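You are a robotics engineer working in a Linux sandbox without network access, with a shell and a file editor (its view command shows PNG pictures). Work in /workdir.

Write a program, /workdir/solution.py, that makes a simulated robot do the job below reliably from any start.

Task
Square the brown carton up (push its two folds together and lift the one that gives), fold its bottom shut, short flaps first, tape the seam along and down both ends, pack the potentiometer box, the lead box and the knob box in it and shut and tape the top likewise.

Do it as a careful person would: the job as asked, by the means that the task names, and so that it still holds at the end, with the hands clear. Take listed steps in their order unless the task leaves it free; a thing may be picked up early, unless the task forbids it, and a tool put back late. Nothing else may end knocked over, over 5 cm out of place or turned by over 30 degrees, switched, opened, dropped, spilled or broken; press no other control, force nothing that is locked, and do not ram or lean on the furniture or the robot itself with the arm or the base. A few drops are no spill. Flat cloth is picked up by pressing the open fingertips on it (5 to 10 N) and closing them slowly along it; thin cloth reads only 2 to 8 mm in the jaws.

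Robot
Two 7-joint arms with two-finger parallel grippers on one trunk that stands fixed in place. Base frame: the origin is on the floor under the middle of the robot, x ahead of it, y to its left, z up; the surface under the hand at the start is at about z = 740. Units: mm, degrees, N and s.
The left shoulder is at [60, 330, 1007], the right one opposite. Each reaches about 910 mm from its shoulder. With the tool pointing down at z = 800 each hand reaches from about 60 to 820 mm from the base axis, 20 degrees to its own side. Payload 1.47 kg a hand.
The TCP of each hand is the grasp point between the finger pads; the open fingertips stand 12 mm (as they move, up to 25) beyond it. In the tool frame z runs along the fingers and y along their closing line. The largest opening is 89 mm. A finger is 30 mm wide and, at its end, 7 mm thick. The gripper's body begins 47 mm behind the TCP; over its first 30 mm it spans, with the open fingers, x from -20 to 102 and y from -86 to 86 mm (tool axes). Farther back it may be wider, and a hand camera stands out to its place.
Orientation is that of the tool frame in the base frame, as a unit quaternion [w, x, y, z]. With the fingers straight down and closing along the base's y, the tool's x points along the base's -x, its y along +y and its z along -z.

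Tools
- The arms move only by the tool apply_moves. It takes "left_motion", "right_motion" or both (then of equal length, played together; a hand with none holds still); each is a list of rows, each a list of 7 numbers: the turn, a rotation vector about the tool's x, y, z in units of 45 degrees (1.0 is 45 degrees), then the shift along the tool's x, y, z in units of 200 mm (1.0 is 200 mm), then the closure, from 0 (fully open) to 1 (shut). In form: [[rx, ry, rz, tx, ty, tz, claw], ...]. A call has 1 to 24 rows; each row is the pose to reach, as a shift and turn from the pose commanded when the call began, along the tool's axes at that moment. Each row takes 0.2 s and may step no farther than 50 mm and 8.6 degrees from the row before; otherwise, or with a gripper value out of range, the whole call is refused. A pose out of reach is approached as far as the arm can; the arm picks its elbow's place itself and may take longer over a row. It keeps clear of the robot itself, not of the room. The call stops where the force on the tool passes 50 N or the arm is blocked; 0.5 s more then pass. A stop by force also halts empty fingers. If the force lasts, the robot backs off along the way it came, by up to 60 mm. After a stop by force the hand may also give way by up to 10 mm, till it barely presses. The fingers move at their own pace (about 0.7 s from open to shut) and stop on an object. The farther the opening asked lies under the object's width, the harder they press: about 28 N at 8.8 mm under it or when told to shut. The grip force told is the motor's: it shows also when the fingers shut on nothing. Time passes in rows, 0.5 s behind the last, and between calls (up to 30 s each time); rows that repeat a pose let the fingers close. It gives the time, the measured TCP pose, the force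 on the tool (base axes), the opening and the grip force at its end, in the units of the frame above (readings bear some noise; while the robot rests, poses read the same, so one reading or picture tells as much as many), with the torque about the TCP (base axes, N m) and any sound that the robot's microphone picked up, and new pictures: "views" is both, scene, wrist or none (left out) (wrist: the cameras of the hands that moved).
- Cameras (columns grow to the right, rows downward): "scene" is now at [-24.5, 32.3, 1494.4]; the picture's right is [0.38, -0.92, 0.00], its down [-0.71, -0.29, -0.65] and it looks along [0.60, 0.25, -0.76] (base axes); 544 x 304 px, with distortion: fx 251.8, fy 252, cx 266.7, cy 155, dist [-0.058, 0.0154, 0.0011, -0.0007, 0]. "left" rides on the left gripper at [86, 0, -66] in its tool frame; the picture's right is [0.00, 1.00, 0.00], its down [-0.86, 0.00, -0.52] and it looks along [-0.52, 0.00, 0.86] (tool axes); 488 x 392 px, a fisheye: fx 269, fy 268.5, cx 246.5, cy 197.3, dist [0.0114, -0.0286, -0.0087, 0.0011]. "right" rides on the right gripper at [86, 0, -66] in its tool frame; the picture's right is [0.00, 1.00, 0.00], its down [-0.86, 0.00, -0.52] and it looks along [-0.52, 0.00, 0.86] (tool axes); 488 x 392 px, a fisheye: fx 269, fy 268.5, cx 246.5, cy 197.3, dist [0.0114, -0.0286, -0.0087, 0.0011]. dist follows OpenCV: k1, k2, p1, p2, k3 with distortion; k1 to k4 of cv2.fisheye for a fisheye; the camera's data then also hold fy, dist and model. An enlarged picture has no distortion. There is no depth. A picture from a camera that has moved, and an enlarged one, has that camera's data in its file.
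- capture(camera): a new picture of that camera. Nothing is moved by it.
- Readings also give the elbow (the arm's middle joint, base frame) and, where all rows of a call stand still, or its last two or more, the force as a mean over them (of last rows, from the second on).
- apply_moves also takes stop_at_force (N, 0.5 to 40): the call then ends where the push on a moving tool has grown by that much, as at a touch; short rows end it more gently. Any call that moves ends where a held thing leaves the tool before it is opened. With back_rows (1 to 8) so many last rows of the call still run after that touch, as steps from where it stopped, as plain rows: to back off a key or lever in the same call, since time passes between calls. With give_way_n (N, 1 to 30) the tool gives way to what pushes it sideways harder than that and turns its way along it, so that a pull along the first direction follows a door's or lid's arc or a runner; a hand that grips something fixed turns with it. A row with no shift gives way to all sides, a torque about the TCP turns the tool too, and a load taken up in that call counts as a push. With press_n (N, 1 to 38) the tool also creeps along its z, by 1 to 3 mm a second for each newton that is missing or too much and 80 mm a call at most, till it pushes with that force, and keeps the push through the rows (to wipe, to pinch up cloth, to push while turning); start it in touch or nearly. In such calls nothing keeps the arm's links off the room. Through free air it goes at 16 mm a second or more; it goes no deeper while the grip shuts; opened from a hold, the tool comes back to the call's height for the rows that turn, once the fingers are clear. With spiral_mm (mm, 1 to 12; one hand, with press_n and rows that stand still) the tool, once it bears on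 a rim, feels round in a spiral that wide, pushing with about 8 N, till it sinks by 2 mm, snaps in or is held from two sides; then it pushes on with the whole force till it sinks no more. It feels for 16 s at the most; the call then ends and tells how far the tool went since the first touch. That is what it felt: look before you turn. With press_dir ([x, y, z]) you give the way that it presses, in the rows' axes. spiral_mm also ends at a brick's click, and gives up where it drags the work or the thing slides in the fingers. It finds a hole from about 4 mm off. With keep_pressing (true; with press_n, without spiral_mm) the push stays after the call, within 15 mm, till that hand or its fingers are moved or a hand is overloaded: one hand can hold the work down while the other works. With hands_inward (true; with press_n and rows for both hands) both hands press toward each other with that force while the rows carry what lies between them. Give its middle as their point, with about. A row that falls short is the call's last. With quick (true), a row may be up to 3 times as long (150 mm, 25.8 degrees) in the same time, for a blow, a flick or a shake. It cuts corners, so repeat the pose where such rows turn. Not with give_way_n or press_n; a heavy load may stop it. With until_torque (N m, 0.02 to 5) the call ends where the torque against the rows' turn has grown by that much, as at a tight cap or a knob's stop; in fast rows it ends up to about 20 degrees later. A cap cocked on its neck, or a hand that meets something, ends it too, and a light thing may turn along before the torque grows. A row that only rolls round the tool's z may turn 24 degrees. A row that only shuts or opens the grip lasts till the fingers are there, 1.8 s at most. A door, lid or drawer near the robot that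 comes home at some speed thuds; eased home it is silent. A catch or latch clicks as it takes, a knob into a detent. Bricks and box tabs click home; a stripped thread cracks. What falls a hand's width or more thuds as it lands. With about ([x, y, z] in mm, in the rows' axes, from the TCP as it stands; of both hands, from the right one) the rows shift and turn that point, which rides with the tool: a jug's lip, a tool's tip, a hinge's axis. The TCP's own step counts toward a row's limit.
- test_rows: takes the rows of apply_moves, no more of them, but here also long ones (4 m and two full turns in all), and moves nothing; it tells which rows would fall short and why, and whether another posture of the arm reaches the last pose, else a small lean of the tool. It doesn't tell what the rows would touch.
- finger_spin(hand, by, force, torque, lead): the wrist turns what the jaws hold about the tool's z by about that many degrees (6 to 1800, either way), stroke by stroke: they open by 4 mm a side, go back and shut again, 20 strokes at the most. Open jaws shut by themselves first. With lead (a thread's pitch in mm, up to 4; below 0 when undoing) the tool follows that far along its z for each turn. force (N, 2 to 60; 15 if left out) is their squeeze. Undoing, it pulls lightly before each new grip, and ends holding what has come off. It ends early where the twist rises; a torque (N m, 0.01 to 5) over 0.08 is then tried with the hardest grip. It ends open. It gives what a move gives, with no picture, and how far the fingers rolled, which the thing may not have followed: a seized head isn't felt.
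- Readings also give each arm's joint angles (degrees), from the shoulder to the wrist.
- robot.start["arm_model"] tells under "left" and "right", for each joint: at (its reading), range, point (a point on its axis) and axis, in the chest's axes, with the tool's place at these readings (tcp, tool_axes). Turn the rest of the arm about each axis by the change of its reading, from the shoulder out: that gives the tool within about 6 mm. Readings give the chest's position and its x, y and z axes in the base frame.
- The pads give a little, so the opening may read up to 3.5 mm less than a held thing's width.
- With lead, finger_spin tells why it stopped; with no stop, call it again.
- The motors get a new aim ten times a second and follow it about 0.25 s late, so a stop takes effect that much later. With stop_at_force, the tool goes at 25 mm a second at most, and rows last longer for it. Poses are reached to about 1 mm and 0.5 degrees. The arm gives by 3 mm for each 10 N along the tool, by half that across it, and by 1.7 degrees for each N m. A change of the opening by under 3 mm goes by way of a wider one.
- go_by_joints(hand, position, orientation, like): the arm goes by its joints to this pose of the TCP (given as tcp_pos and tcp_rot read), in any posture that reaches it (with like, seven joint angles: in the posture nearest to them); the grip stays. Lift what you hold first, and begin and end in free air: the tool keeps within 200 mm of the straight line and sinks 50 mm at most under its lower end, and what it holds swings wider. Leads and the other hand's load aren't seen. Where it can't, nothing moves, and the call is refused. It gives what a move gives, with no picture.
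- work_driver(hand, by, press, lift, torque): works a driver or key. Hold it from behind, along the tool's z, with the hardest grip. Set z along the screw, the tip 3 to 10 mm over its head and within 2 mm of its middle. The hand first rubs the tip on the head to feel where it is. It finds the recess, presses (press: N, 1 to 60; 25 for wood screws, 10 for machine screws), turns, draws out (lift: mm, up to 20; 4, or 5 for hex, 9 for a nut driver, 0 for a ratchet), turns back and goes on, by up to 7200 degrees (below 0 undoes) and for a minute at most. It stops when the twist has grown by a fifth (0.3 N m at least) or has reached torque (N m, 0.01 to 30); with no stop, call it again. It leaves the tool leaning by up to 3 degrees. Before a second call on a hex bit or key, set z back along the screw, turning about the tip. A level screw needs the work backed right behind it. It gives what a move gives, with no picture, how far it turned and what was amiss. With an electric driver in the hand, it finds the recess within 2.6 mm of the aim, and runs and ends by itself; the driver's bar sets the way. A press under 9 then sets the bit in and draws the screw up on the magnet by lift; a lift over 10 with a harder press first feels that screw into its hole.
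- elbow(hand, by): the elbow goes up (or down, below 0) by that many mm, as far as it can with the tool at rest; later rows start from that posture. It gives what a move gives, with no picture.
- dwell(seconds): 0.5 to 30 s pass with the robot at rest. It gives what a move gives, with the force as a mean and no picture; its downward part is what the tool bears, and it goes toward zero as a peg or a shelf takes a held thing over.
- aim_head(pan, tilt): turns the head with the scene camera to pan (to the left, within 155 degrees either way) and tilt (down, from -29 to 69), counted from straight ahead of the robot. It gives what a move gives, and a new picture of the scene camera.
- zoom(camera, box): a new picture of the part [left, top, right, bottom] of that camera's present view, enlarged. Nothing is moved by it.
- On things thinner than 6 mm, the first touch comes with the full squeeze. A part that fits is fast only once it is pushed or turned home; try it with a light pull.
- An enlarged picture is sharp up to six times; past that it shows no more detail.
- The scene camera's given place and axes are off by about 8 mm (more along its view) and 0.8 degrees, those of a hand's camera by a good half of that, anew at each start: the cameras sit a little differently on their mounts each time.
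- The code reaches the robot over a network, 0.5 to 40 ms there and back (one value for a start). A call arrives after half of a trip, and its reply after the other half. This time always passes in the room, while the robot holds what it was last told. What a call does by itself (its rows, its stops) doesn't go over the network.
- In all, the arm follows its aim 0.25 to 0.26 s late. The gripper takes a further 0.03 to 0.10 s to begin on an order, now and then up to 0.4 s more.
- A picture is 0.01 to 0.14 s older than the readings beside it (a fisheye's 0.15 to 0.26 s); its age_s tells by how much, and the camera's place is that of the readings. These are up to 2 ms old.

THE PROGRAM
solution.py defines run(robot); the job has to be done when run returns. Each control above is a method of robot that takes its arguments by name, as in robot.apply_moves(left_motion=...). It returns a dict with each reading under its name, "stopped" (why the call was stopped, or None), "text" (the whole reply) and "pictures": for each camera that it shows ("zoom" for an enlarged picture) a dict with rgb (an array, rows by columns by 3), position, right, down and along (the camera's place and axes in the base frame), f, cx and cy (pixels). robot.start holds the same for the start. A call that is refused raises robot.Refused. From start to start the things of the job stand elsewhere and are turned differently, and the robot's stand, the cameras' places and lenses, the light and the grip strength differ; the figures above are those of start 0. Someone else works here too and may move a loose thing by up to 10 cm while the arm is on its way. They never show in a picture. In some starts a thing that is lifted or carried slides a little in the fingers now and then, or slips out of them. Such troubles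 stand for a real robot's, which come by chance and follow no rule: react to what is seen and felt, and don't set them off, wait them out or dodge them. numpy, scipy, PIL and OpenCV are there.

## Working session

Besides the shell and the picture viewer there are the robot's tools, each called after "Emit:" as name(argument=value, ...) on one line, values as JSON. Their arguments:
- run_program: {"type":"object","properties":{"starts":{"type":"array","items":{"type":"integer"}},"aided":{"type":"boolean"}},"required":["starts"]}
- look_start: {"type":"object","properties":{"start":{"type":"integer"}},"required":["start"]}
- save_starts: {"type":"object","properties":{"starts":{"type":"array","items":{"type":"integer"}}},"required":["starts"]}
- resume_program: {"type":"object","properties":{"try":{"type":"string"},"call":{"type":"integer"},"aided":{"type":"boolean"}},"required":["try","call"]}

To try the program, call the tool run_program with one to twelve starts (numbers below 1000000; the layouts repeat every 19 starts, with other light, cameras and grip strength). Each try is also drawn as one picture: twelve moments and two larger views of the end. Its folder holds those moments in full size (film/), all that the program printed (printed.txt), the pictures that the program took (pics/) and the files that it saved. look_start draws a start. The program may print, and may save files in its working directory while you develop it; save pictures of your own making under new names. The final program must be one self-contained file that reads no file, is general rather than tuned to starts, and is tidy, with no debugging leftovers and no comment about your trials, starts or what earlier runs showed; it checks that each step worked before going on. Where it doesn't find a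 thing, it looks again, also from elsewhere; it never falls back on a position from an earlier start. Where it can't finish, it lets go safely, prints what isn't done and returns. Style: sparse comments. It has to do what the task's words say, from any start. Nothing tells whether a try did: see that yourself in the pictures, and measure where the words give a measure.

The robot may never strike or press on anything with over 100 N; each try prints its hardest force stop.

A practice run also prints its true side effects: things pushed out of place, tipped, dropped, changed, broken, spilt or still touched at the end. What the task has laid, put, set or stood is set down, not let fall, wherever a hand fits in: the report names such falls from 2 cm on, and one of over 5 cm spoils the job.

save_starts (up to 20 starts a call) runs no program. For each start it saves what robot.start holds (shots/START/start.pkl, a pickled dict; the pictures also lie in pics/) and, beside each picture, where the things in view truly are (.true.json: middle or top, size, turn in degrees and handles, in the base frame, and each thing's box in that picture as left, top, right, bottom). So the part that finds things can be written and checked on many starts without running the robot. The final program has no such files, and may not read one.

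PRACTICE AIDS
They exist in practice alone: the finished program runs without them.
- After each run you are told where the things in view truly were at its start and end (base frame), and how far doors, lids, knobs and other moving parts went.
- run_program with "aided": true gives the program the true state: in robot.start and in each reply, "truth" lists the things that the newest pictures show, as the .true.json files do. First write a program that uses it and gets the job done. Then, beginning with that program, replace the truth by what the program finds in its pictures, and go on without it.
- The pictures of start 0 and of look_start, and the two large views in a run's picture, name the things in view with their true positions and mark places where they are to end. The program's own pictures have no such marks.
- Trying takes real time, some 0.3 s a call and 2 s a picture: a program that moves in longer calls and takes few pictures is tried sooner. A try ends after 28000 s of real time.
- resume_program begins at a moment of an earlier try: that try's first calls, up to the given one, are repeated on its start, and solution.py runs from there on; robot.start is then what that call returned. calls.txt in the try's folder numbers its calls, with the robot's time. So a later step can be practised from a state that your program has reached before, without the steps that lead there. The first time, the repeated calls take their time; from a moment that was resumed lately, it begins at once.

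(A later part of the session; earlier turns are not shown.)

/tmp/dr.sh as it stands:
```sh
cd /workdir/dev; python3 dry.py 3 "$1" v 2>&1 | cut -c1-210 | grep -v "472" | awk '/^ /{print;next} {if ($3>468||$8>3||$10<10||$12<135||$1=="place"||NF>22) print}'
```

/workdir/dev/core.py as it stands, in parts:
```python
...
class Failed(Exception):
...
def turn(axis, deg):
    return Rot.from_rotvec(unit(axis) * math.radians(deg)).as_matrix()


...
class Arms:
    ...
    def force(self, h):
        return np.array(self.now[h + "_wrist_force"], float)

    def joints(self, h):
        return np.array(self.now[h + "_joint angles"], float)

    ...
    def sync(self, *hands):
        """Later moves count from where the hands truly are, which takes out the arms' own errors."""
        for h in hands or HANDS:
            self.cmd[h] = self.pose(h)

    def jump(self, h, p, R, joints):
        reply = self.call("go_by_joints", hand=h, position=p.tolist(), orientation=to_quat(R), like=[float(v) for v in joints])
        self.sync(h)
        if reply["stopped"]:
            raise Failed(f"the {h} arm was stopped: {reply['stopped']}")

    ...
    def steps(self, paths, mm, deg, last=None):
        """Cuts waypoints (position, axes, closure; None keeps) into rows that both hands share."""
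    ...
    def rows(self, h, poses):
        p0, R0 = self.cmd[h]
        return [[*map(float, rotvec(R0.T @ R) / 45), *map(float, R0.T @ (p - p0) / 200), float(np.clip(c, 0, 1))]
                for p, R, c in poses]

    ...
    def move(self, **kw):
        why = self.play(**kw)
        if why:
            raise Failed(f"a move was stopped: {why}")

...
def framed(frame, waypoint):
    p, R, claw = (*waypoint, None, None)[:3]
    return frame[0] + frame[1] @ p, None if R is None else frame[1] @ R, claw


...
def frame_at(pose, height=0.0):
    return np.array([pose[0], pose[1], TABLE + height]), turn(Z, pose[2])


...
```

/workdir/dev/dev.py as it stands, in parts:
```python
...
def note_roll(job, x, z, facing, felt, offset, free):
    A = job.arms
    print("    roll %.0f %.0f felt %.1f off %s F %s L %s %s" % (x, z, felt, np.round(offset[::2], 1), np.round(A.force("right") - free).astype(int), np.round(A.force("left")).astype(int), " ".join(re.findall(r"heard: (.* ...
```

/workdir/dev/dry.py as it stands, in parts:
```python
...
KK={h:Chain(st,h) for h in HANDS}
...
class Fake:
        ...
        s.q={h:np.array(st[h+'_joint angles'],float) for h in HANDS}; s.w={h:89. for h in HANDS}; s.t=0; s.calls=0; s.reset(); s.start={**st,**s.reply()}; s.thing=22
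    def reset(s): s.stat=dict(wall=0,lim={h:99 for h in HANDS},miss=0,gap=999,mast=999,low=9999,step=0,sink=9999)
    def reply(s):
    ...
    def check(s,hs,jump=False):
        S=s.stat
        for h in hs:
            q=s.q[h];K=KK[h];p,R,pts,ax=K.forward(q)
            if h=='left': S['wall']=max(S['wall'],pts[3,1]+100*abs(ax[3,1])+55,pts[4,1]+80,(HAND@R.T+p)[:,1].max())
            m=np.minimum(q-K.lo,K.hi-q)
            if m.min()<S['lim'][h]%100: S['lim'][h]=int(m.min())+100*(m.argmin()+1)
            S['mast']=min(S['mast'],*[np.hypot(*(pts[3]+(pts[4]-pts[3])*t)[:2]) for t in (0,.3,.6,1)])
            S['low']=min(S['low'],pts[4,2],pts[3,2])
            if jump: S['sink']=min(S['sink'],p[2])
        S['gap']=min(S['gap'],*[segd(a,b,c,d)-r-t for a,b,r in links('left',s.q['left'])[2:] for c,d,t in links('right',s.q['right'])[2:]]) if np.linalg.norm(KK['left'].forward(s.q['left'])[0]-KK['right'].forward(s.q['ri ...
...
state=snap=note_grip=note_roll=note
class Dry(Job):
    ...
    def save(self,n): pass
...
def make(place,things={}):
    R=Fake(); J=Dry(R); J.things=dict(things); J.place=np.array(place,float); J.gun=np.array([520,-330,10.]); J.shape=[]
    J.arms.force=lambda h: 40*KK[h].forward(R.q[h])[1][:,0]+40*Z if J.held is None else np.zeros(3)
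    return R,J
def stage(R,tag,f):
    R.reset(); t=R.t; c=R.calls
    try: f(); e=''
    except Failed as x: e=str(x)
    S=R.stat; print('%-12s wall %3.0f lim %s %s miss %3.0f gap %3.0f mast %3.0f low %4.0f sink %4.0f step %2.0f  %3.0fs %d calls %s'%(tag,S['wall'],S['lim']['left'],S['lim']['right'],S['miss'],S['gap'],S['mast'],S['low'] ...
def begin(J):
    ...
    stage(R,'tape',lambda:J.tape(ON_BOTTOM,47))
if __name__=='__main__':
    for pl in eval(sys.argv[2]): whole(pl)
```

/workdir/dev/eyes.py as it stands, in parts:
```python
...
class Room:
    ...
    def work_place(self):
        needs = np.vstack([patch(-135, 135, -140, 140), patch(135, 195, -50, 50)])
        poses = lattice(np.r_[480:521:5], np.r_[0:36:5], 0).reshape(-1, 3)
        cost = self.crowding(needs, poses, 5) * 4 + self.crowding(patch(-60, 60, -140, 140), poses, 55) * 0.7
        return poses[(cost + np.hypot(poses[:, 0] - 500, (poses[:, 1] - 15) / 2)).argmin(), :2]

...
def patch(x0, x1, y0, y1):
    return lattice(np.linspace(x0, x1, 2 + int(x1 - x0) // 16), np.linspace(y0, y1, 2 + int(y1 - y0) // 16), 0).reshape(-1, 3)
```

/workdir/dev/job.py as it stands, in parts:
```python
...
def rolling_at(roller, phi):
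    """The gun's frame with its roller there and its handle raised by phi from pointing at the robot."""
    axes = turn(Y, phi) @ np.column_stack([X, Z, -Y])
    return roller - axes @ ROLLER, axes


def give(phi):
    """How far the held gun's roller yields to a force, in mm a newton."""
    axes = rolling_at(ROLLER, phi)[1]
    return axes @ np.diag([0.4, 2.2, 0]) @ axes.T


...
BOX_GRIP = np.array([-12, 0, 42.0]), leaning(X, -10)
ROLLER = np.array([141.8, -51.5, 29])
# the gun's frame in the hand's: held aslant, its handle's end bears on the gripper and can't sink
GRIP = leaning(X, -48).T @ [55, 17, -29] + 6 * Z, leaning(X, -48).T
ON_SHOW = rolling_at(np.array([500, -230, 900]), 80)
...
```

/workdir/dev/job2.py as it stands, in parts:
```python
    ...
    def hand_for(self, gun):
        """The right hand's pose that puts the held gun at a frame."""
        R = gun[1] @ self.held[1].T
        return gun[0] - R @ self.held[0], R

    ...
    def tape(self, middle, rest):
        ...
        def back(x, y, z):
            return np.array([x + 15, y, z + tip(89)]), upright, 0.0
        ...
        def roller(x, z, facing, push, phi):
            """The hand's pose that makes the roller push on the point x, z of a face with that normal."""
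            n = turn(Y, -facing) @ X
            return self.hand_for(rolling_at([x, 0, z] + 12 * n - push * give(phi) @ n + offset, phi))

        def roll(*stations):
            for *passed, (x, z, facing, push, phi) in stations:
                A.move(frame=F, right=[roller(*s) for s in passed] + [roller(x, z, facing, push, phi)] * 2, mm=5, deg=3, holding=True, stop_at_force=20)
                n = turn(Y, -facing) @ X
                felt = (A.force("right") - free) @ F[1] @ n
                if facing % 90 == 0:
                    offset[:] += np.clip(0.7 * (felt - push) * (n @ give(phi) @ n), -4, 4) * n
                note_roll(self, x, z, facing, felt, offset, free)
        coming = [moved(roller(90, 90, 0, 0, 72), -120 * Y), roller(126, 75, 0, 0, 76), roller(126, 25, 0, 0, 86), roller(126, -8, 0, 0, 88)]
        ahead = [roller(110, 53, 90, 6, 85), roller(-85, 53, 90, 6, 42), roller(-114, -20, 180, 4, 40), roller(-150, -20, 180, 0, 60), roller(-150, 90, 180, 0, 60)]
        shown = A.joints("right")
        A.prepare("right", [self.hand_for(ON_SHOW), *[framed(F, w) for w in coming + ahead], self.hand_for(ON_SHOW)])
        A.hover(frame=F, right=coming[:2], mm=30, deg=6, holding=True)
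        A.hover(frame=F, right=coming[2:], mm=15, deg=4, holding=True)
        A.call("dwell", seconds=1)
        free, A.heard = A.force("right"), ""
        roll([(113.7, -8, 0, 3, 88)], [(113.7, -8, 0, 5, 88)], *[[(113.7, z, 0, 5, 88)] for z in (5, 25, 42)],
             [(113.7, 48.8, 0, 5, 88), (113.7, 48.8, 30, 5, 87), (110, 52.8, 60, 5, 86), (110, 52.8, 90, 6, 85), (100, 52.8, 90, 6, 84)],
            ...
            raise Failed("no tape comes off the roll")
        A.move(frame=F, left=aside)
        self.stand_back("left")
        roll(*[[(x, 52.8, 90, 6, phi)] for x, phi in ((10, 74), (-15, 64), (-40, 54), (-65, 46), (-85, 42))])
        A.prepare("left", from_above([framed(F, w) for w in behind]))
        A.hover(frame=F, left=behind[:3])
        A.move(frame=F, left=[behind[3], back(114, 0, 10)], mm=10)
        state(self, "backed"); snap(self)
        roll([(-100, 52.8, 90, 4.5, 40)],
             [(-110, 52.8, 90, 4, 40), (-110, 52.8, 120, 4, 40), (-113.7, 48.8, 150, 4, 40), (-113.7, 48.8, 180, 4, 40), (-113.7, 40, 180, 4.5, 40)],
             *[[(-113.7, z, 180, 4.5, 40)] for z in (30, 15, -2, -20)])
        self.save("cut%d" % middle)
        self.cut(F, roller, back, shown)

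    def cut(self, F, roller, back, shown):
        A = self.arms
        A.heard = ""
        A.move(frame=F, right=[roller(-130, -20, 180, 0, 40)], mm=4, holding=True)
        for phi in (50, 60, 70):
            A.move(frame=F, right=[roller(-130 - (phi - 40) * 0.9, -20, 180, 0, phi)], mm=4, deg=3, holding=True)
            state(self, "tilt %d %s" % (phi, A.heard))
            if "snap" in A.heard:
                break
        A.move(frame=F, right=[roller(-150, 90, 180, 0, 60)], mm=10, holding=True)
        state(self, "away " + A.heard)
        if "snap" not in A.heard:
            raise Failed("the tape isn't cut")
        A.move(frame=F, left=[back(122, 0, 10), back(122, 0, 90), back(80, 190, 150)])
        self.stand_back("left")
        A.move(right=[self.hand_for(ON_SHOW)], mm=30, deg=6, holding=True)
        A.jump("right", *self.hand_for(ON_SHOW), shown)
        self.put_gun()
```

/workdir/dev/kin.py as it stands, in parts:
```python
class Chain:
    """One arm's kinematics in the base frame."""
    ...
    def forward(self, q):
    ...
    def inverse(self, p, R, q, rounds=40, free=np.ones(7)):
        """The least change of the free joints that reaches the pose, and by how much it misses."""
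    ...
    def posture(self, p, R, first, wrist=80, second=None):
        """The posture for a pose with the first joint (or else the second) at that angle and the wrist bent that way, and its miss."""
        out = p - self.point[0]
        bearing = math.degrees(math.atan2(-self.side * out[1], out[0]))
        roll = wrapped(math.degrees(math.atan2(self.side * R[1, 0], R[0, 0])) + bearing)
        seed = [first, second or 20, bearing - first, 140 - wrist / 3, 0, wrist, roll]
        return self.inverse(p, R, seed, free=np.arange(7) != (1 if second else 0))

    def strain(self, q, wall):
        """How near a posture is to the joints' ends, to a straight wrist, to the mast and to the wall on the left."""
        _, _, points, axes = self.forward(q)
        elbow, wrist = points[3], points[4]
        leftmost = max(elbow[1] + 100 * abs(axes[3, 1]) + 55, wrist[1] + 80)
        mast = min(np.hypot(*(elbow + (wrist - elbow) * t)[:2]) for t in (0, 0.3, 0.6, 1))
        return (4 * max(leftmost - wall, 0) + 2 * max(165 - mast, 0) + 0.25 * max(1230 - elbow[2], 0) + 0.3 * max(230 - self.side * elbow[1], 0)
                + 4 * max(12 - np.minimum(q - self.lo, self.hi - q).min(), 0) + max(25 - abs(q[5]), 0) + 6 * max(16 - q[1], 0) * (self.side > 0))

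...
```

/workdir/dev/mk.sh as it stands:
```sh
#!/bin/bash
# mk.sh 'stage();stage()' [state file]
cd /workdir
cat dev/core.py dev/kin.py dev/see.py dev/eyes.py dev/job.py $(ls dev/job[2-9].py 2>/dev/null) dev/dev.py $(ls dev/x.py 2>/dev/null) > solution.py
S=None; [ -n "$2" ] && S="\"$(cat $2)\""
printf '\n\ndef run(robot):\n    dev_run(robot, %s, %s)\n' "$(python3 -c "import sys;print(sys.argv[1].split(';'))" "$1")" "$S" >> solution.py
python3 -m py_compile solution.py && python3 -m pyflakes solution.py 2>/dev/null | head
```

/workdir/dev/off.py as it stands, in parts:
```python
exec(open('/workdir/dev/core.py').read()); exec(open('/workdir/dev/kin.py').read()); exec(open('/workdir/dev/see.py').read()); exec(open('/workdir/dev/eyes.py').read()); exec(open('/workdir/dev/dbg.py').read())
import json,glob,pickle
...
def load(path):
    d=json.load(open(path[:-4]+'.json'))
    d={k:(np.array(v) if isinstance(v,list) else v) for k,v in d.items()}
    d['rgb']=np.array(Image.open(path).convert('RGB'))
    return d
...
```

View /workdir/runs/047_start3/film.png

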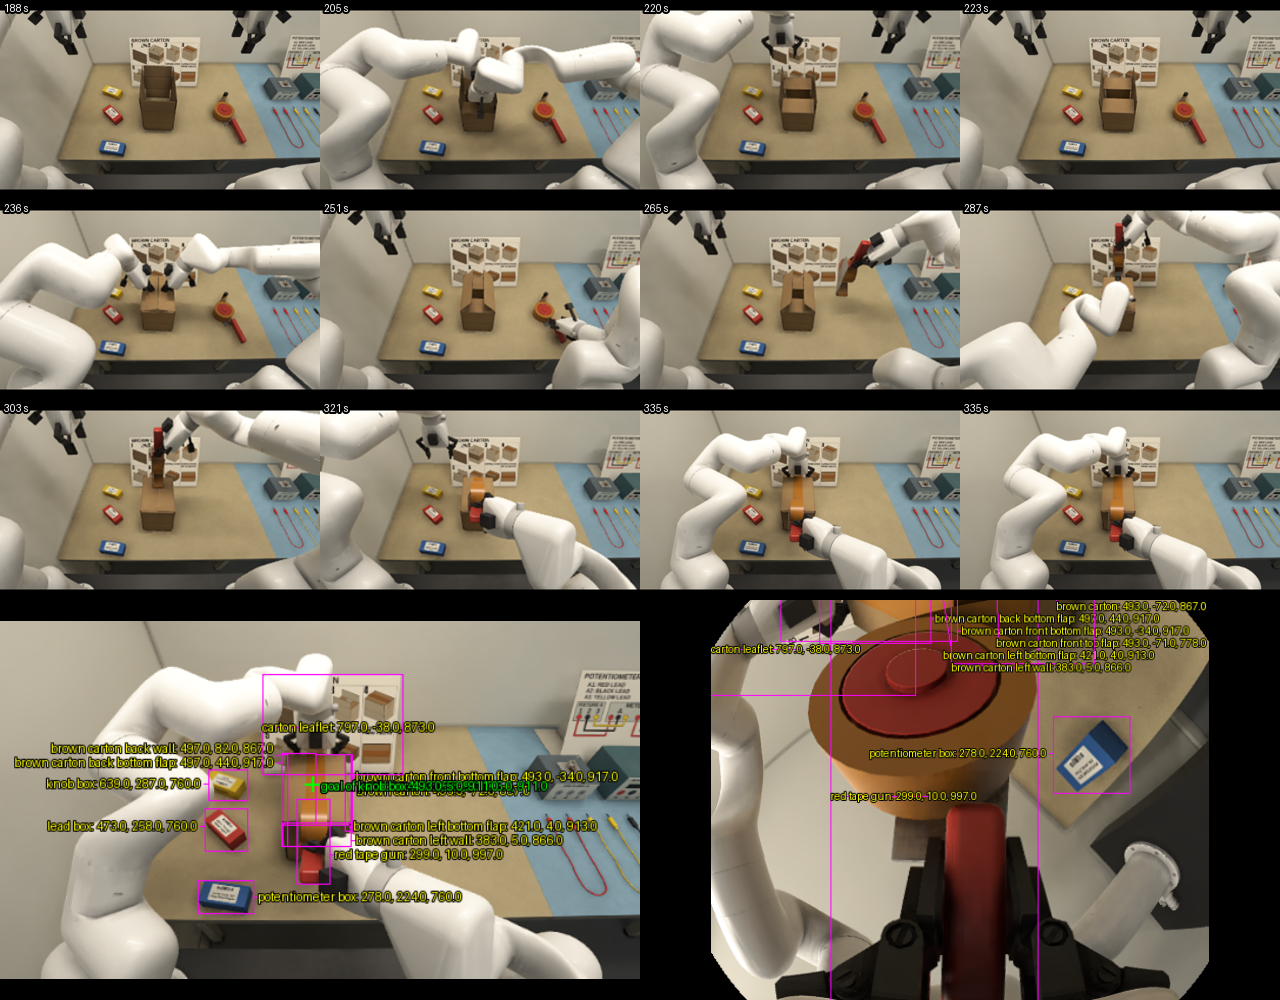

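```bash
cd /workdir; cat > /tmp/a.py <<'EOF'
exec(open('/workdir/dev/off.py').read())
np.set_printoptions(precision=0,suppress=True)
st=pickle.load(open('/workdir/shots/3/start.pkl','rb'))
K=Chain(st,'right')
p,R,P,ax=K.forward(np.array([34,-57.1,51,169.9,55.7,5.3,108.5]))
print(p,R[:,2]*100,R[:,0]*100);print(P)
EOF
python3 /tmp/a.py; grep -rhoE "the arm would meet[^;]*;|would [a-z ']*" runs/*/printed.txt | sort | uniq -c | sort -rn | head; ls runs/*/pics/*zoom.png | head -20 | tr '\n' ' '
```

```text
[ 241.    6. 1025.] [ 62.  59. -52.] [ 43. -81. -40.]
[[  60. -330. 1007.]
 [  60. -330. 1007.]
 [-144. -467. 1166.]
 [-152. -424. 1194.]
 [  52. -158. 1090.]
 [  52. -158. 1090.]
 [ 149.  -83. 1103.]]
      2 the arm would meet the robot's body;
      1 would fall short'
      1 would fall short
runs/014_start17/pics/017_zoom.png runs/015_start17/pics/021_zoom.png runs/015_start17/pics/032_zoom.png runs/015_start17/pics/037_zoom.png runs/015_start17/pics/041_zoom.png runs/015_start17/pics/044_zoom.png runs/015_start17/pics/049_zoom.png runs/015_start17/pics/053_zoom.png runs/015_start17/pics/056_zoom.png runs/015_start17/pics/059_zoom.png runs/015_start17/pics/061_zoom.png runs/016_start17/pics/009_zoom.png runs/016_start17/pics/020_zoom.png runs/018_start17/pics/027_zoom.png runs/018_start17/pics/039_zoom.png runs/018_start17/pics/044_zoom.png runs/018_start17/pics/047_zoom.png runs/018_start17/pics/050_zoom.png runs/018_start17/pics/055_zoom.png runs/018_start17/pics/058_zoom.png 
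```

```bash
cd /workdir; cat > /tmp/a.py <<'EOF'
import sys; sys.argv=['x','3','[]']
exec(open('/workdir/dev/dry.py').read().replace("if __name__=='__main__'","if 0"))
R,J=make((500,10)); J.held=GRIP; K=KK['right']; A=J.arms
def path(c,yaw,middle,low=-10,phi=41):
    F=frame_at([*c,yaw],middle)
    W=[(-126,low,phi),(-126,53,phi),(-110,65,phi),(-85,65,44),(35,65,82),(110,65,85),(126,50,88),(126,-8,88)]
    P=[framed(F,J.hand_for(rolling_at([x,0,z],p))) for x,z,p in W]
    return A.steps({'right':P},20,5,{'right':(*P[0][:2],0.)})['right']
rng=np.random.default_rng(0)
for middle in (126,53):
  for c,yaw in (((495,5),0),((495,5),12),((495,5),-12),((495,35),0),((495,-25),0)):
    P=path(c,yaw,middle); out=[]
    for k in range(150):
        q=rng.uniform(K.lo*0.9,K.hi*0.9); q[3]=rng.uniform(100,170)
        q,m=K.inverse(*P[0][:2],q,60)
        if m>2: continue
        q0=q; mast=999;lim=99;miss=0;low=9999;j6=99;j4=0
        for p,Q,_ in P:
            q,m=K.inverse(p,Q,q,5); _,_,pts,ax=K.forward(q)
            mast=min(mast,*[np.hypot(*(pts[3]+(pts[4]-pts[3])*t)[:2]) for t in (0,.3,.6,1)]); lim=min(lim,np.minimum(q-K.lo,K.hi-q).min()); miss=max(miss,m); low=min(low,pts[3,2]); j6=min(j6,abs(q[5])); j4=max(j4,q[3])
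        if miss<3 and lim>6 and low>950: out.append((mast,j4,lim,low,j6,q0,q))
    print(middle,c,yaw)
    for o in sorted(out,key=lambda o:-min(o[0],200)+1.5*o[1])[:3]: print('   mast %.0f j4 %.0f lim %.0f elbow z %.0f j6 %.0f'%o[:5],o[5],o[6])
EOF
python3 /tmp/a.py
```

```text
126 (495, 5) 0
   mast 177 j4 173 lim 8 elbow z 1172 j6 3 [ 51. -45.  38. 173.  63. -12.  95.] [15. 27.  4. 77. 41. 66. 94.]
   mast 170 j4 172 lim 9 elbow z 1165 j6 2 [ 52. -44.  38. 172.  68. -13.  91.] [11. 27.  9. 77. 39. 65. 95.]
   mast 162 j4 170 lim 11 elbow z 983 j6 50 [ 11. -99.  67. 170. 103.  50.  81.] [-126.  -40.  121.   74.   76.   86.   83.]
126 (495, 5) 12
126 (495, 5) -12
   mast 160 j4 166 lim 6 elbow z 1223 j6 1 [ 22. -49.  52. 166.  -6.  -4. 169.] [ 51.  23. -43.  88.  60.  65.  91.]
   mast 158 j4 166 lim 9 elbow z 1221 j6 1 [ 22. -49.  53. 166.  -3.  -4. 166.] [ 48.  23. -39.  89.  59.  64.  92.]
   mast 145 j4 166 lim 15 elbow z 1210 j6 1 [ 22. -49.  58. 166.  15.  -4. 153.] [ 35.  20. -22.  89.  51.  59.  95.]
126 (495, 35) 0
   mast 225 j4 173 lim 7 elbow z 1202 j6 1 [ 32. -45.  28. 173. -30. -14. 168.] [ 162.  -44. -118.   75.   -3.   56.  118.]
   mast 218 j4 173 lim 8 elbow z 1209 j6 1 [ 35. -45.  30. 173. -19. -14. 160.] [ 164.  -41. -122.   75.    2.   56.  115.]
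   mast 206 j4 174 lim 7 elbow z 1214 j6 2 [ 38. -44.  32. 174.  -2. -13. 147.] [ 52.  39. -53.  71.  73.  82.  87.]
126 (495, -25) 0
53 (495, 5) 0
   mast 152 j4 171 lim 10 elbow z 1039 j6 34 [ 16. -85.  86. 171. 126.  34.  72.] [-124.  -42.  122.   82.   79.   80.   76.]
   mast 154 j4 172 lim 9 elbow z 994 j6 41 [ 17. -93.  89. 172. 125.  41.  78.] [-120.  -47.  113.   82.   85.   86.   76.]
   mast 151 j4 171 lim 10 elbow z 1047 j6 33 [ 16. -83.  85. 171. 126.  33.  70.] [-124.  -42.  123.   82.   78.   80.   76.]
53 (495, 5) 12
53 (495, 5) -12
   mast 145 j4 168 lim 13 elbow z 1219 j6 0 [  6. -43.  81. 168.  25. -20. 156.] [ 47.  26. -36.  95.  64.  58.  84.]
   mast 141 j4 168 lim 13 elbow z 1219 j6 0 [  6. -42.  82. 168.  29. -20. 152.] [ 43.  24. -31.  95.  62.  56.  85.]
   mast 86 j4 158 lim 23 elbow z 993 j6 32 [  6. -92.  92. 158. 110.  32. 100.] [-111.  -43.  108.   94.   85.   76.   79.]
53 (495, 35) 0
   mast 176 j4 174 lim 7 elbow z 1209 j6 2 [ 40. -14.  46. 174.  37. -43. 119.] [ 52.  40. -47.  79.  73.  74.  80.]
   mast 146 j4 173 lim 8 elbow z 1224 j6 0 [ 63.  -9.  25. 173.  43. -46. 111.] [ 38.  34. -24.  80.  60.  65.  83.]
   mast 143 j4 173 lim 8 elbow z 1226 j6 1 [ 66.  -9.  21. 173.  44. -47. 111.] [ 36.  33. -21.  80.  58.  64.  84.]
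53 (495, -25) 0
   mast 164 j4 174 lim 7 elbow z 1140 j6 0 [ 26. -66.  73. 173. 131.  17.  52.] [ 8. 28. 10. 87. 42. 58. 85.]
   mast 163 j4 173 lim 8 elbow z 1145 j6 0 [ 26. -65.  72. 173. 132.  17.  50.] [12. 28.  5. 87. 45. 59. 84.]
```

```bash
cd /workdir; awk '$1>=160 && $1<=176' runs/047_start3/calls.txt | tr '\n' ';'; cat > dev/x.py <<'EOF'


def probe(job):
    A = job.arms; K = A.chain["right"]; job.held = GRIP; A.sync()
    np.set_printoptions(precision=0, suppress=True)
    show = job.hand_for(ON_SHOW)
    for first, second in ((-30, None), (10, None), (50, None), (120, 20), (120, 40)):
        q0, m = K.posture(*show, first, 80, second)
        try:
            A.jump("right", *show, q0)
        except Exception as e:
            print(first, second, str(e)[:100]); continue
        print("posture", A.joints("right"))
        for middle in (126, 53):
            for c in ((480, 5), (495, 5), (510, 5), (495, 35)):
                F = frame_at([*c, 0], middle)
                W = [(126, 75, 76), (126, -8, 88), (126, 55, 88), (35, 65, 82), (-85, 65, 44), (-126, 55, 42), (-126, 30, 42), (-126, 15, 42), (-126, 0, 42), (-126, -15, 42), (-126, -30, 42)]
                P = [(*framed(F, job.hand_for(rolling_at([x, 0, z], p)))[:2], 1.0) for x, z, p in W]
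                r = job.arms.robot.test_rows(right_motion=A.rows("right", P))
                q = A.joints("right"); last = (*show, 1.0); out = []
                for w in P:
                    for p, R, _ in A.steps({"right": [w]}, 20, 5, {"right": last})["right"]:
                        q, m = K.inverse(p, R, q, 5)
                    last = w; pts = K.forward(q)[2]
                    out.append("%.0f/%.0f" % (min(np.hypot(*(pts[3] + (pts[4] - pts[3]) * t)[:2]) for t in (0, .3, .6, 1)), q[3]))
                    if w is P[8]: q8 = q
                print(" ", middle, c, " ".join(out[5:]), q8, re.findall(r"row (\d+): ([^;]*); short by ([\d.]+)", r["text"])[:1] or r["text"][:60])
EOF
dev/mk.sh 'probe(job)' runs/047_start3/state_tapeON_FLAPS47.txt
```

```text
160 249.6 s go_by_joints;161 250.6 s apply_moves;162 250.7 s capture;163 250.7 s zoom;164 253.1 s apply_moves;165 254.4 s apply_moves;166 255.5 s apply_moves;167 259.3 s apply_moves;168 262.8 s apply_moves;169 265.3 s apply_moves;170 265.4 s zoom;171 267.4 s go_by_joints;172 268.6 s apply_moves;173 268.6 s zoom;174 271.8 s apply_moves;175 271.9 s capture;176 274.0 s go_by_joints;
```

Emit:
resume_program(try="047_start3", call=170, aided=true)

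```text
start 3: the program ran to its end; ended at 271 s after 29 calls; force stops 0; side effects: tape gun is still touched; picture: runs/048_start3/film.png
truly, at the start (base frame, mm): brown carton middle [418.0, 37.0, 742.0], turned -90.0 degrees; potentiometer box middle [280.0, 212.0, 760.0], turned 80.0 degrees; brown carton inside top [373.0, 37.0, 818.0], turned -90.0 degrees; lead box middle [473.0, 255.0, 760.0], turned 47.0 degrees; knob box middle [639.0, 287.0, 760.0], turned -114.0 degrees; brown carton left top flap middle [503.0, 73.0, 748.0], turned to 0.0 degrees (shut 90.0, open 0.0); brown carton front top flap middle [507.0, 37.0, 742.0], turned to 0.0 degrees (shut 90.0, open 0.0); brown carton left wall middle [418.0, 73.0, 748.0], turned to 2.0 degrees (shut 90.0, open 0.0); brown carton back top flap middle [507.0, -113.0, 751.0], turned to 0.0 degrees (shut 90.0, open 0.0); brown carton back wall middle [418.0, -112.0, 751.0], turned to 178.0 degrees (shut 90.0, open 0.0); brown carton left bottom flap middle [333.0, 73.0, 748.0], turned to 0.0 degrees (shut 90.0, open 0.0); brown carton front bottom flap middle [329.0, 37.0, 742.0], turned to 0.0 degrees (shut 90.0, open 0.0); brown carton back bottom flap middle [329.0, -112.0, 751.0], turned to 0.0 degrees (shut 90.0, open 0.0); carton leaflet middle [797.0, -38.0, 873.0], turned -90.0 degrees; red tape gun middle [447.0, -374.0, 769.0], turned 10.0 degrees
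truly, at the end (base frame, mm): brown carton middle [491.0, -72.0, 866.0], turned -1.0 degrees; potentiometer box middle [278.0, 224.0, 760.0], turned 82.0 degrees; brown carton inside top [492.0, 4.0, 911.0], turned -1.0 degrees; lead box middle [473.0, 258.0, 760.0], turned 46.0 degrees; knob box middle [639.0, 287.0, 760.0], turned -114.0 degrees; red tape gun middle [526.0, -223.0, 1049.0], turned 26.0 degrees; brown carton front bottom flap middle [491.0, -47.0, 946.0], turned to 41.6 degrees (shut 90.0, open 0.0); brown carton right bottom flap middle [567.0, 4.0, 909.0], turned to 96.6 degrees (shut 90.0, open 0.0); brown carton left bottom flap middle [420.0, 5.0, 915.0], turned to 87.4 degrees (shut 90.0, open 0.0); brown carton back bottom flap middle [496.0, 55.0, 945.0], turned to 42.7 degrees (shut 90.0, open 0.0); brown carton right wall middle [605.0, 2.0, 866.0], turned to 88.8 degrees (shut 90.0, open 0.0); brown carton left wall middle [382.0, 7.0, 866.0], turned to 88.8 degrees (shut 90.0, open 0.0); brown carton front top flap middle [491.0, -72.0, 778.0], turned to 0.8 degrees (shut 90.0, open 0.0); brown carton back wall middle [497.0, 81.0, 866.0], turned to 91.2 degrees (shut 90.0, open 0.0); brown carton right top flap middle [605.0, 2.0, 782.0], turned to -0.0 degrees (shut 90.0, open 0.0); brown carton left top flap middle [382.0, 7.0, 782.0], turned to -0.0 degrees (shut 90.0, open 0.0)
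truly, parts that move: brown carton left top flap turns from 90 (shut) to 0 (open) degrees: 0 at the start, 0 to 0 on the way, -0 at the end; brown carton front top flap turns from 90 (shut) to 0 (open) degrees: 0 at the start, -0.4 to 1 on the way, 0.8 at the end; brown carton left wall turns from 90 (shut) to 0 (open) degrees: 2 at the start, 2 to 88.8 on the way, 88.8 at the end; brown carton back top flap turns from 90 (shut) to 0 (open) degrees: 0 at the start, 0 to 1.3 on the way, 0.3 at the end; brown carton back wall turns from 90 (shut) to 0 (open) degrees: 178 at the start, 91.2 to 178 on the way, 91.2 at the end; brown carton left bottom flap turns from 90 (shut) to 0 (open) degrees: 0 at the start, -0.1 to 147.8 on the way, 87.4 at the end; brown carton front bottom flap turns from 90 (shut) to 0 (open) degrees: 0 at the start, 0 to 81.4 on the way, 41.6 at the end; brown carton back bottom flap turns from 90 (shut) to 0 (open) degrees: 0 at the start, 0 to 83.5 on the way, 42.7 at the end
, '15.0')]
  53 (510, 5) 147/165 142/165 139/166 138/166 137/166 136/167 [ 15. -62.  70. 166. 130.  20.  46.] every row is in reach
  53 (495, 35) 112/159 108/160 107/160 106/161 105/161 104/161 [ 13. -60.  75. 161. 131.  17.  48.] every row is in reach
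posture [  8. -13. -14. 118.  41.  75.  69.]
  126 (480, 5) 184/168 184/170 183/172 182/173 181/174 181/175 [ 45. -55.  43. 173.  60.   0. 101.] every row is in reach
  126 (495, 5) 185/167 183/170 182/171 181/172 180/173 182/175 [ 47. -50.  38. 172.  61.  -5.  96.] every row is in reach
  126 (510, 5) 186/166 184/169 182/170 180/171 181/172 184/174 [ 50. -45.  32. 171.  61.  -9.  92.] every row is in reach
  126 (495, 35) 162/163 161/166 160/167 160/168 160/169 162/170 [ 45. -41.  39. 168.  54. -11. 102.] every row is in reach
  53 (480, 5) 151/168 171/174 180/176 187/178 194/179 199/179 [ 74. -21.  20. 178.  53. -40. 106.] [('9', "the arm would meet the robot's body", '8.0')]
  53 (495, 5) 154/168 170/173 179/175 187/177 195/178 201/179 [ 86. -20.   3. 177.  50. -43. 102.] [('9', "the arm would meet the robot's body", '11.0')]
  53 (510, 5) 131/158 131/160 131/161 131/162 130/163 131/163 [ 20. -49.  61. 162. 142.  11.  23.] every row is in reach
  53 (495, 35) 132/164 147/169 155/170 162/172 168/172 174/173 [ 82. -13.   6. 172.  49. -44. 104.] every row is in reach
posture [ 50. -21. -48. 119.  28.  67.  79.]
  126 (480, 5) 218/171 220/175 221/176 222/178 224/180 222/180 [ 49. -56.  27. 178.  10.  -3. 137.] every row is in reach
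  126 (495, 5) 222/171 223/174 224/176 225/177 226/179 228/180 [ 48. -52.  24. 177.   9.  -6. 134.] every row is in reach
  126 (510, 5) 226/170 227/173 228/175 228/176 229/178 230/179 [ 47. -49.  20. 176.   8.  -8. 131.] every row is in reach
  126 (495, 35) 202/167 204/170 204/171 206/173 207/174 208/175 [ 42. -45.  29. 173.   4. -10. 141.] every row is in reach
  53 (480, 5) 207/178 208/180 206/180 205/180 205/180 207/180 [ 46. -31.  42. 180.  33. -30. 127.] [('9', "the arm would meet the robot's body", '7.0')]
  53 (495, 5) 205/177 207/179 209/180 209/180 210/180 211/180 [ 50. -26.  33. 180.  32. -34. 121.] every row is in reach
  53 (510, 5) 203/176 205/178 208/178 210/179 212/179 214/179 [ 57. -22.  21. 179.  31. -37. 116.] every row is in reach
  53 (495, 35) 177/172 179/173 180/174 181/174 181/174 179/174 [ 43. -19.  41. 174.  36. -36. 120.] every row is in reach
120 20 it found no way there; nothing moved
120 40 it found no way there; nothing moved
== end: call 163 t=270
```

```bash
cd /workdir; cut -c1-200 runs/048_start3/printed.txt | head -12
```

```text
== probejob: call 158 t=265
posture [-28. -13.  18. 117.  48.  80.  65.]
  126 (480, 5) 167/164 165/167 164/168 162/169 160/170 157/170 [ 23. -80.  60. 169.  91.  30.  83.] every row is in reach
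  126 (495, 5) 166/163 163/166 161/167 159/168 156/168 152/169 [ 21. -74.  58. 168.  94.  27.  77.] every row is in reach
  126 (510, 5) 167/162 163/165 160/165 157/166 153/167 150/167 [ 19. -69.  56. 166.  97.  24.  70.] every row is in reach
  126 (495, 35) 139/159 134/161 130/161 126/161 121/162 118/162 [ 20. -62.  61. 161.  97.  17.  72.] every row is in reach
  53 (480, 5) 156/169 147/169 144/169 142/169 140/169 139/169 [ 22. -68.  76. 169. 123.  19.  63.] [('9', "the arm would meet the robot's body", '10.0')]
  53 (495, 5) 150/167 142/167 140/167 138/167 137/168 135/168 [ 19. -65.  73. 167. 127.  19.  54.] [('9', "the arm would meet the robot's body", '15.0')]
  53 (510, 5) 147/165 142/165 139/166 138/166 137/166 136/167 [ 15. -62.  70. 166. 130.  20.  46.] every row is in reach
  53 (495, 35) 112/159 108/160 107/160 106/161 105/161 104/161 [ 13. -60.  75. 161. 131.  17.  48.] every row is in reach
posture [  8. -13. -14. 118.  41.  75.  69.]
  126 (480, 5) 184/168 184/170 183/172 182/173 181/174 181/175 [ 45. -55.  43. 173.  60.   0. 101.] every row is in reach
```

```bash
cd /workdir; python3 - <<'EOF'
s=open('dev/job2.py').read()
i=s.index('        def roll(*stations)');j=s.index('        coming = [')
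s=s[:i]+'''        def roll(*stations):
            for *passed, (x, z, facing, push, phi) in stations:
                n = turn(Y, -facing) @ X
                for _ in range(4):
                    way = [roller(*s) for s in passed] + [roller(x, z, facing, push, phi)] * 2
                    A.move(frame=F, right=way, mm=5, deg=3, holding=True, stop_at_force=20)
                    felt, passed = (A.force("right") - free) @ F[1] @ n, []
                    offset[:] += np.clip(0.8 * (felt - push) * (n @ give(phi) @ n), -4, 4) * n
                    note_roll(self, x, z, facing, felt, offset, free)
                    if felt > push - 1.7:
                        break
                else:
                    raise Failed("the roller doesn't meet the carton")
'''+s[j:]
s=s.replace('roller(-114, -20, 180, 4, 40), roller(-150, -20, 180, 0, 60), roller(-150, 90, 180, 0, 60)]','roller(-114, 45, 180, 4, 42), roller(-114, -8, 180, 4, 42), roller(-125, -8, 180, 0, 60), roller(-135, 100, 180, 0, 60)]')
i=s.index('        roll([(-100, 52.8');j=s.index('        A.move(frame=F, left=[back(122, 0, 10), back(122, 0, 90)')
s=s[:i]+'''        offset[0] = 1.5
        roll([(-100, 52.8, 90, 4.5, 42)],
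             [(-110, 52.8, 90, 4, 42), (-110, 52.8, 120, 4, 42), (-113.7, 48.8, 150, 4, 42), (-113.7, 48.8, 180, 4, 42), (-113.7, 42, 180, 4.5, 42)],
             *[[(-113.7, z, 180, 4.5, 42)] for z in (28, 10, -8)])
        self.save("cut%d" % middle)
        self.cut(F, roller, back, shown)

    def cut(self, F, roller, back, shown):
        A = self.arms
        A.heard = ""
        for phi in range(46, 67, 4):
            blade = (rolling_at(np.zeros(3), phi)[1] @ (BLADE - ROLLER))[0]
            A.move(frame=F, right=[roller(-113.7 - max(blade - 12, 0), -8, 180, 4, phi)] * 2, mm=4, deg=3, holding=True, stop_at_force=10)
            state(self, "tilt %d %s" % (phi, A.heard))
            if "snap" in A.heard:
                break
        A.move(frame=F, right=[roller(-128, -8, 180, 0, 58), roller(-135, 100, 180, 0, 60)], mm=10, holding=True)
        state(self, "away " + A.heard)
        if "snap" not in A.heard:
            raise Failed("the tape isn't cut")
'''+s[j:]
open('dev/job2.py','w').write(s)
s=open('dev/job.py').read()
s=s.replace('ROLLER = np.array([141.8, -51.5, 29])','ROLLER, BLADE = np.array([141.8, -51.5, 29]), np.array([129.3, -24.8, 29])')
open('dev/job.py','w').write(s)
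s=open('dev/kin.py').read()
s=s.replace('2 * max(165 - mast, 0)','2 * max(155 - mast, 0) + 6 * max(q[3] - 162, 0)')
open('dev/kin.py','w').write(s)
s=open('dev/eyes.py').read()
s=s.replace('np.r_[480:521:5], np.r_[0:36:5]','np.r_[490:526:5], np.r_[25:46:5]').replace('patch(135, 195, -50, 50)','patch(135, 180, -40, 40)').replace('poses[:, 0] - 500, (poses[:, 1] - 15) / 2','poses[:, 0] - 515, poses[:, 1] - 35')
open('dev/eyes.py','w').write(s)
s=open('dev/dry.py').read()
s=s.replace("J.arms.force=lambda h: 40*KK[h].forward(R.q[h])[1][:,0]+40*Z if J.held is None else np.zeros(3)","""def force(h):
        if J.held is None: return 40*KK[h].forward(R.q[h])[1][:,0]+40*Z
        f=sys._getframe(1).f_locals
        return f['F'][1]@f['n']*f['push'] if 'push' in f else np.zeros(3)
    J.arms.force=force""").replace("print('%-12s wall","print('%-12s j4 %3.0f'%(tag,S['j4']),file=sys.stderr) if S['j4']>166 else 0; print('%-12s wall").replace("step=0,sink=9999)","step=0,sink=9999,j4=0)").replace("S['low']=min(","S['j4']=max(S['j4'],q[3]); S['low']=min(")
open('dev/dry.py','w').write(s)
EOF
(bash /tmp/dr.sh '[(490,25),(490,45),(515,35)]' > /tmp/o1 &  bash /tmp/dr.sh '[(525,25),(525,45),(500,35)]' > /tmp/o2; wait; cat /tmp/o1 /tmp/o2)
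```

```text
tape         j4 173
tape         j4 174
tape         j4 173
tape         j4 173
tape         j4 173
tape         j4 173
place (490, 25)
   cost 104 r [-10.  -7. -17. 168. -50. -33.  18.] ['tape', 'pick_gun']
      {'step': 31} rows ['carry', 'approach'] l [473. 150. 864.] [ 126.   22. -101.  149.  112.   29.   11.] r [ 473. -100.  863.] [ 128.  -15. -101.  158.    4.  -22.   97.]
   cost 104 r [-10.  -7. -17. 168. -50. -33.  18.] ['tape', 'pick_gun']
   cost 103 r [ 20. -14. -24. 118.  39.  73.  71.] ['tape']
place (490, 45)
      {'gap': 14} rows ['fold_short'] l [547.  48. 926.] [ 54.  15. -27. 109.  13.  48.  21.] r [424.  42. 930.] [  27.    2.   21.  127.  -16.   35. -119.]
      {'gap': 9} rows ['fold_short'] l [566.  48. 893.] [ 52.  21. -26. 107.  17.  46.  18.] r [407.  42. 894.] [  26.    6.   22.  127.   -9.   36. -125.]
short        wall 438 lim 338 740 miss   0 gap   9 mast 216 low 1120 sink 1080 step 10   26s 10 calls 
   cost 104 r [-10.  -7. -17. 168. -50. -33.  18.] ['tape', 'pick_gun']
      {'step': 32} rows ['carry', 'approach'] l [483. 170. 876.] [ 121.   35. -102.  150.  108.   43.   18.] r [483. -80. 876.] [ 132.  -14. -101.  154.   11.  -19.   95.]
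      {'step': 41} rows ['carry', 'approach'] l [473. 170. 864.] [ 122.   32. -102.  152.  110.   40.   14.] r [473. -80. 864.] [ 142.  -12. -114.  156.   -2.  -22.  107.]
   cost 104 r [-10.  -7. -17. 168. -50. -33.  18.] ['tape', 'pick_gun']
   cost 79 r [ 40. -18. -41. 119.  33.  70.  75.] ['tape']
place (515, 35)
      {'gap': 14} rows ['fold_short'] l [591.  38. 893.] [ 40.  24. -14. 101.  12.  47.  21.] r [432.  32. 894.] [  45.    7.   -0.  125.   -4.   36. -132.]
   cost 104 r [-10.  -7. -17. 168. -50. -33.  18.] ['tape', 'pick_gun']
      {'step': 33} rows ['carry', 'approach'] l [498. 160. 864.] [114.  25. -94. 146. 109.  34.  13.] r [498. -90. 863.] [ 82.   8. -49. 137. 118.  10.   3.]
   cost 104 r [-10.  -7. -17. 168. -50. -33.  18.] ['tape', 'pick_gun']
   cost 77 r [ 30. -16. -33. 118.  36.  71.  73.] ['tape']
tape         j4 172
tape         j4 172
tape         j4 173
tape         j4 173
tape         j4 173
tape         j4 173
place (525, 25)
   cost 1768 r [ 140.   10. -134.  109.   34.   77.   88.] ['stand_up', 'straighten', 'carry', 'approach']
stand        wall 438 lim 425 113 miss   1 gap 228 mast 162 low  966 sink 1080 step 29   30s 12 calls the right hand can't reach its work
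   cost 458 l [ 40.  40.   3.  42.   8.  98. -46.] ['fold_short', 'approach']
   cost inf r None ['fold_short', 'approach']
short        wall 373 lim 445 99 miss   0 gap  64 mast 225 low 1199 sink 1020 step  0    3s 1 calls the right hand can't reach its work
   cost inf l None ['fold_long', 'approach']
long         wall   0 lim 99 99 miss   0 gap 999 mast 999 low 9999 sink 9999 step  0    0s 0 calls the left hand can't reach its work
   cost 104 r [-10.  -7. -17. 168. -50. -33.  18.] ['tape', 'pick_gun']
   cost 3613 r [  66.   65. -124.  113.   91.  136.   47.] ['tape']
tape         wall 438 lim 338 409 miss   1 gap  35 mast 212 low  882 sink  893 step 21   28s 13 calls the right hand can't reach its work
   cost 382 l [ 30.  50. -46.  40.  72. 122.   7.] ['turn_over', 'tip_over', 'carry', 'approach']
   cost 2985 r [  10.   31.   78.   88.  -60.  117. -106.] ['turn_over', 'tip_over', 'carry', 'approach']
turn         wall 377 lim 443 99 miss   0 gap 212 mast 221 low 1162 sink  942 step  0    3s 1 calls the right hand can't reach its work
   cost inf l None ['splay', 'approach']
splay        wall   0 lim 99 99 miss   0 gap 999 mast 999 low 9999 sink 9999 step  0    0s 0 calls the left hand can't reach its work
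   cost 465 l [ 40.  40.   3.  42.   8.  98. -46.] ['fold_short', 'approach']
   cost inf r None ['fold_short', 'approach']
short        wall 377 lim 443 99 miss   0 gap  36 mast 295 low 1168 sink 1056 step  0    3s 1 calls the right hand can't reach its work
      {'gap': -18} rows ['tuck', 'stand_back'] l [ 537.   25. 1080.] [20. 19. 17. 74. -5. 87. 36.] r [ 380.   25. 1080.] [  81.   -0.  -33.   99.   -0.   82. -132.]
tuck         wall 438 lim 338 441 miss   1 gap -18 mast 218 low 1086 sink 1054 step 11   24s 10 calls 
   cost inf l None ['fold_long', 'approach']
long         wall   0 lim 99 99 miss   0 gap 999 mast 999 low 9999 sink 9999 step  0    0s 0 calls the left hand can't reach its work
   cost 104 r [-10.  -7. -17. 168. -50. -33.  18.] ['tape', 'pick_gun']
   cost 4447 r [  66.   65. -124.  113.   91.  136.   47.] ['tape']
tape         wall 438 lim 338 409 miss   1 gap 256 mast 239 low  882 sink  893 step 21   25s 11 calls the right hand can't reach its work
place (525, 45)
   cost 261 r [ 10.  -6.   2. 109.  27.  73.  95.] ['stand_up', 'straighten', 'carry', 'approach']
      {'wall': 549} rows ['straighten', 'carry'] l [425. 138. 898.] [ 49. -19. -24. 158.   2.  15. 159.] r [625. -48. 898.] [13. 48.  9. 59. 17. 85. 60.]
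      {'wall': 576, 'miss': 11} rows ['straighten', 'carry'] l [396. 165. 978.] [ 40. -38. -17. 157.  -4.  36. 164.] r [644. -78. 974.] [ 10.  55.  15.  35.  10. 102.  64.]
stand        wall 576 lim 707 111 miss  11 gap 158 mast 162 low  966 sink 1055 step 29   77s 33 calls 
   cost 104 r [-10.  -7. -17. 168. -50. -33.  18.] ['tape', 'pick_gun']
      {'step': 33} rows ['tip_over', 'carry'] l [525. 146. 871.] [ 30.  61. -47.  64.  61. 128.  93.] r [525. -56. 871.] [ 25.  58. -23.  60.  54. 116. 108.]
   cost 84 r [ 10. -21.  14. 136.  35.  27.  81.] ['turn_over', 'tip_over', 'carry', 'approach']
      {'step': 44} rows ['tip_over', 'carry'] l [535. 146. 818.] [ 27.  67. -44.  60.  62. 124.  93.] r [535. -56. 818.] [ 12.  63.   2.  56.  37. 106. 113.]
      {'miss': 289} rows ['carry', 'stand_back'] l [ 572.  186. 1080.] [ 75.  34. -85.  83.  34.  93. 105.] r [ 539. -152.  927.] [ 14.  80. -19.  -2.  33. 144. 149.]
turn         wall 439 lim 434 401 miss 289 gap 158 mast 153 low  960 sink  927 step 44   53s 22 calls 
   cost 104 r [-10.  -7. -17. 168. -50. -33.  18.] ['tape', 'pick_gun']
place (500, 35)
   cost 104 r [-10.  -7. -17. 168. -50. -33.  18.] ['tape', 'pick_gun']
      {'step': 37} rows ['carry', 'approach'] l [483. 160. 864.] [118.  36. -98. 150. 111.  43.  17.] r [483. -90. 864.] [ 142.  -12. -118.  155.   -9.  -22.  111.]
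   cost 104 r [-10.  -7. -17. 168. -50. -33.  18.] ['tape', 'pick_gun']
   cost 82 r [ 30. -16. -33. 118.  36.  71.  73.] ['tape']
```

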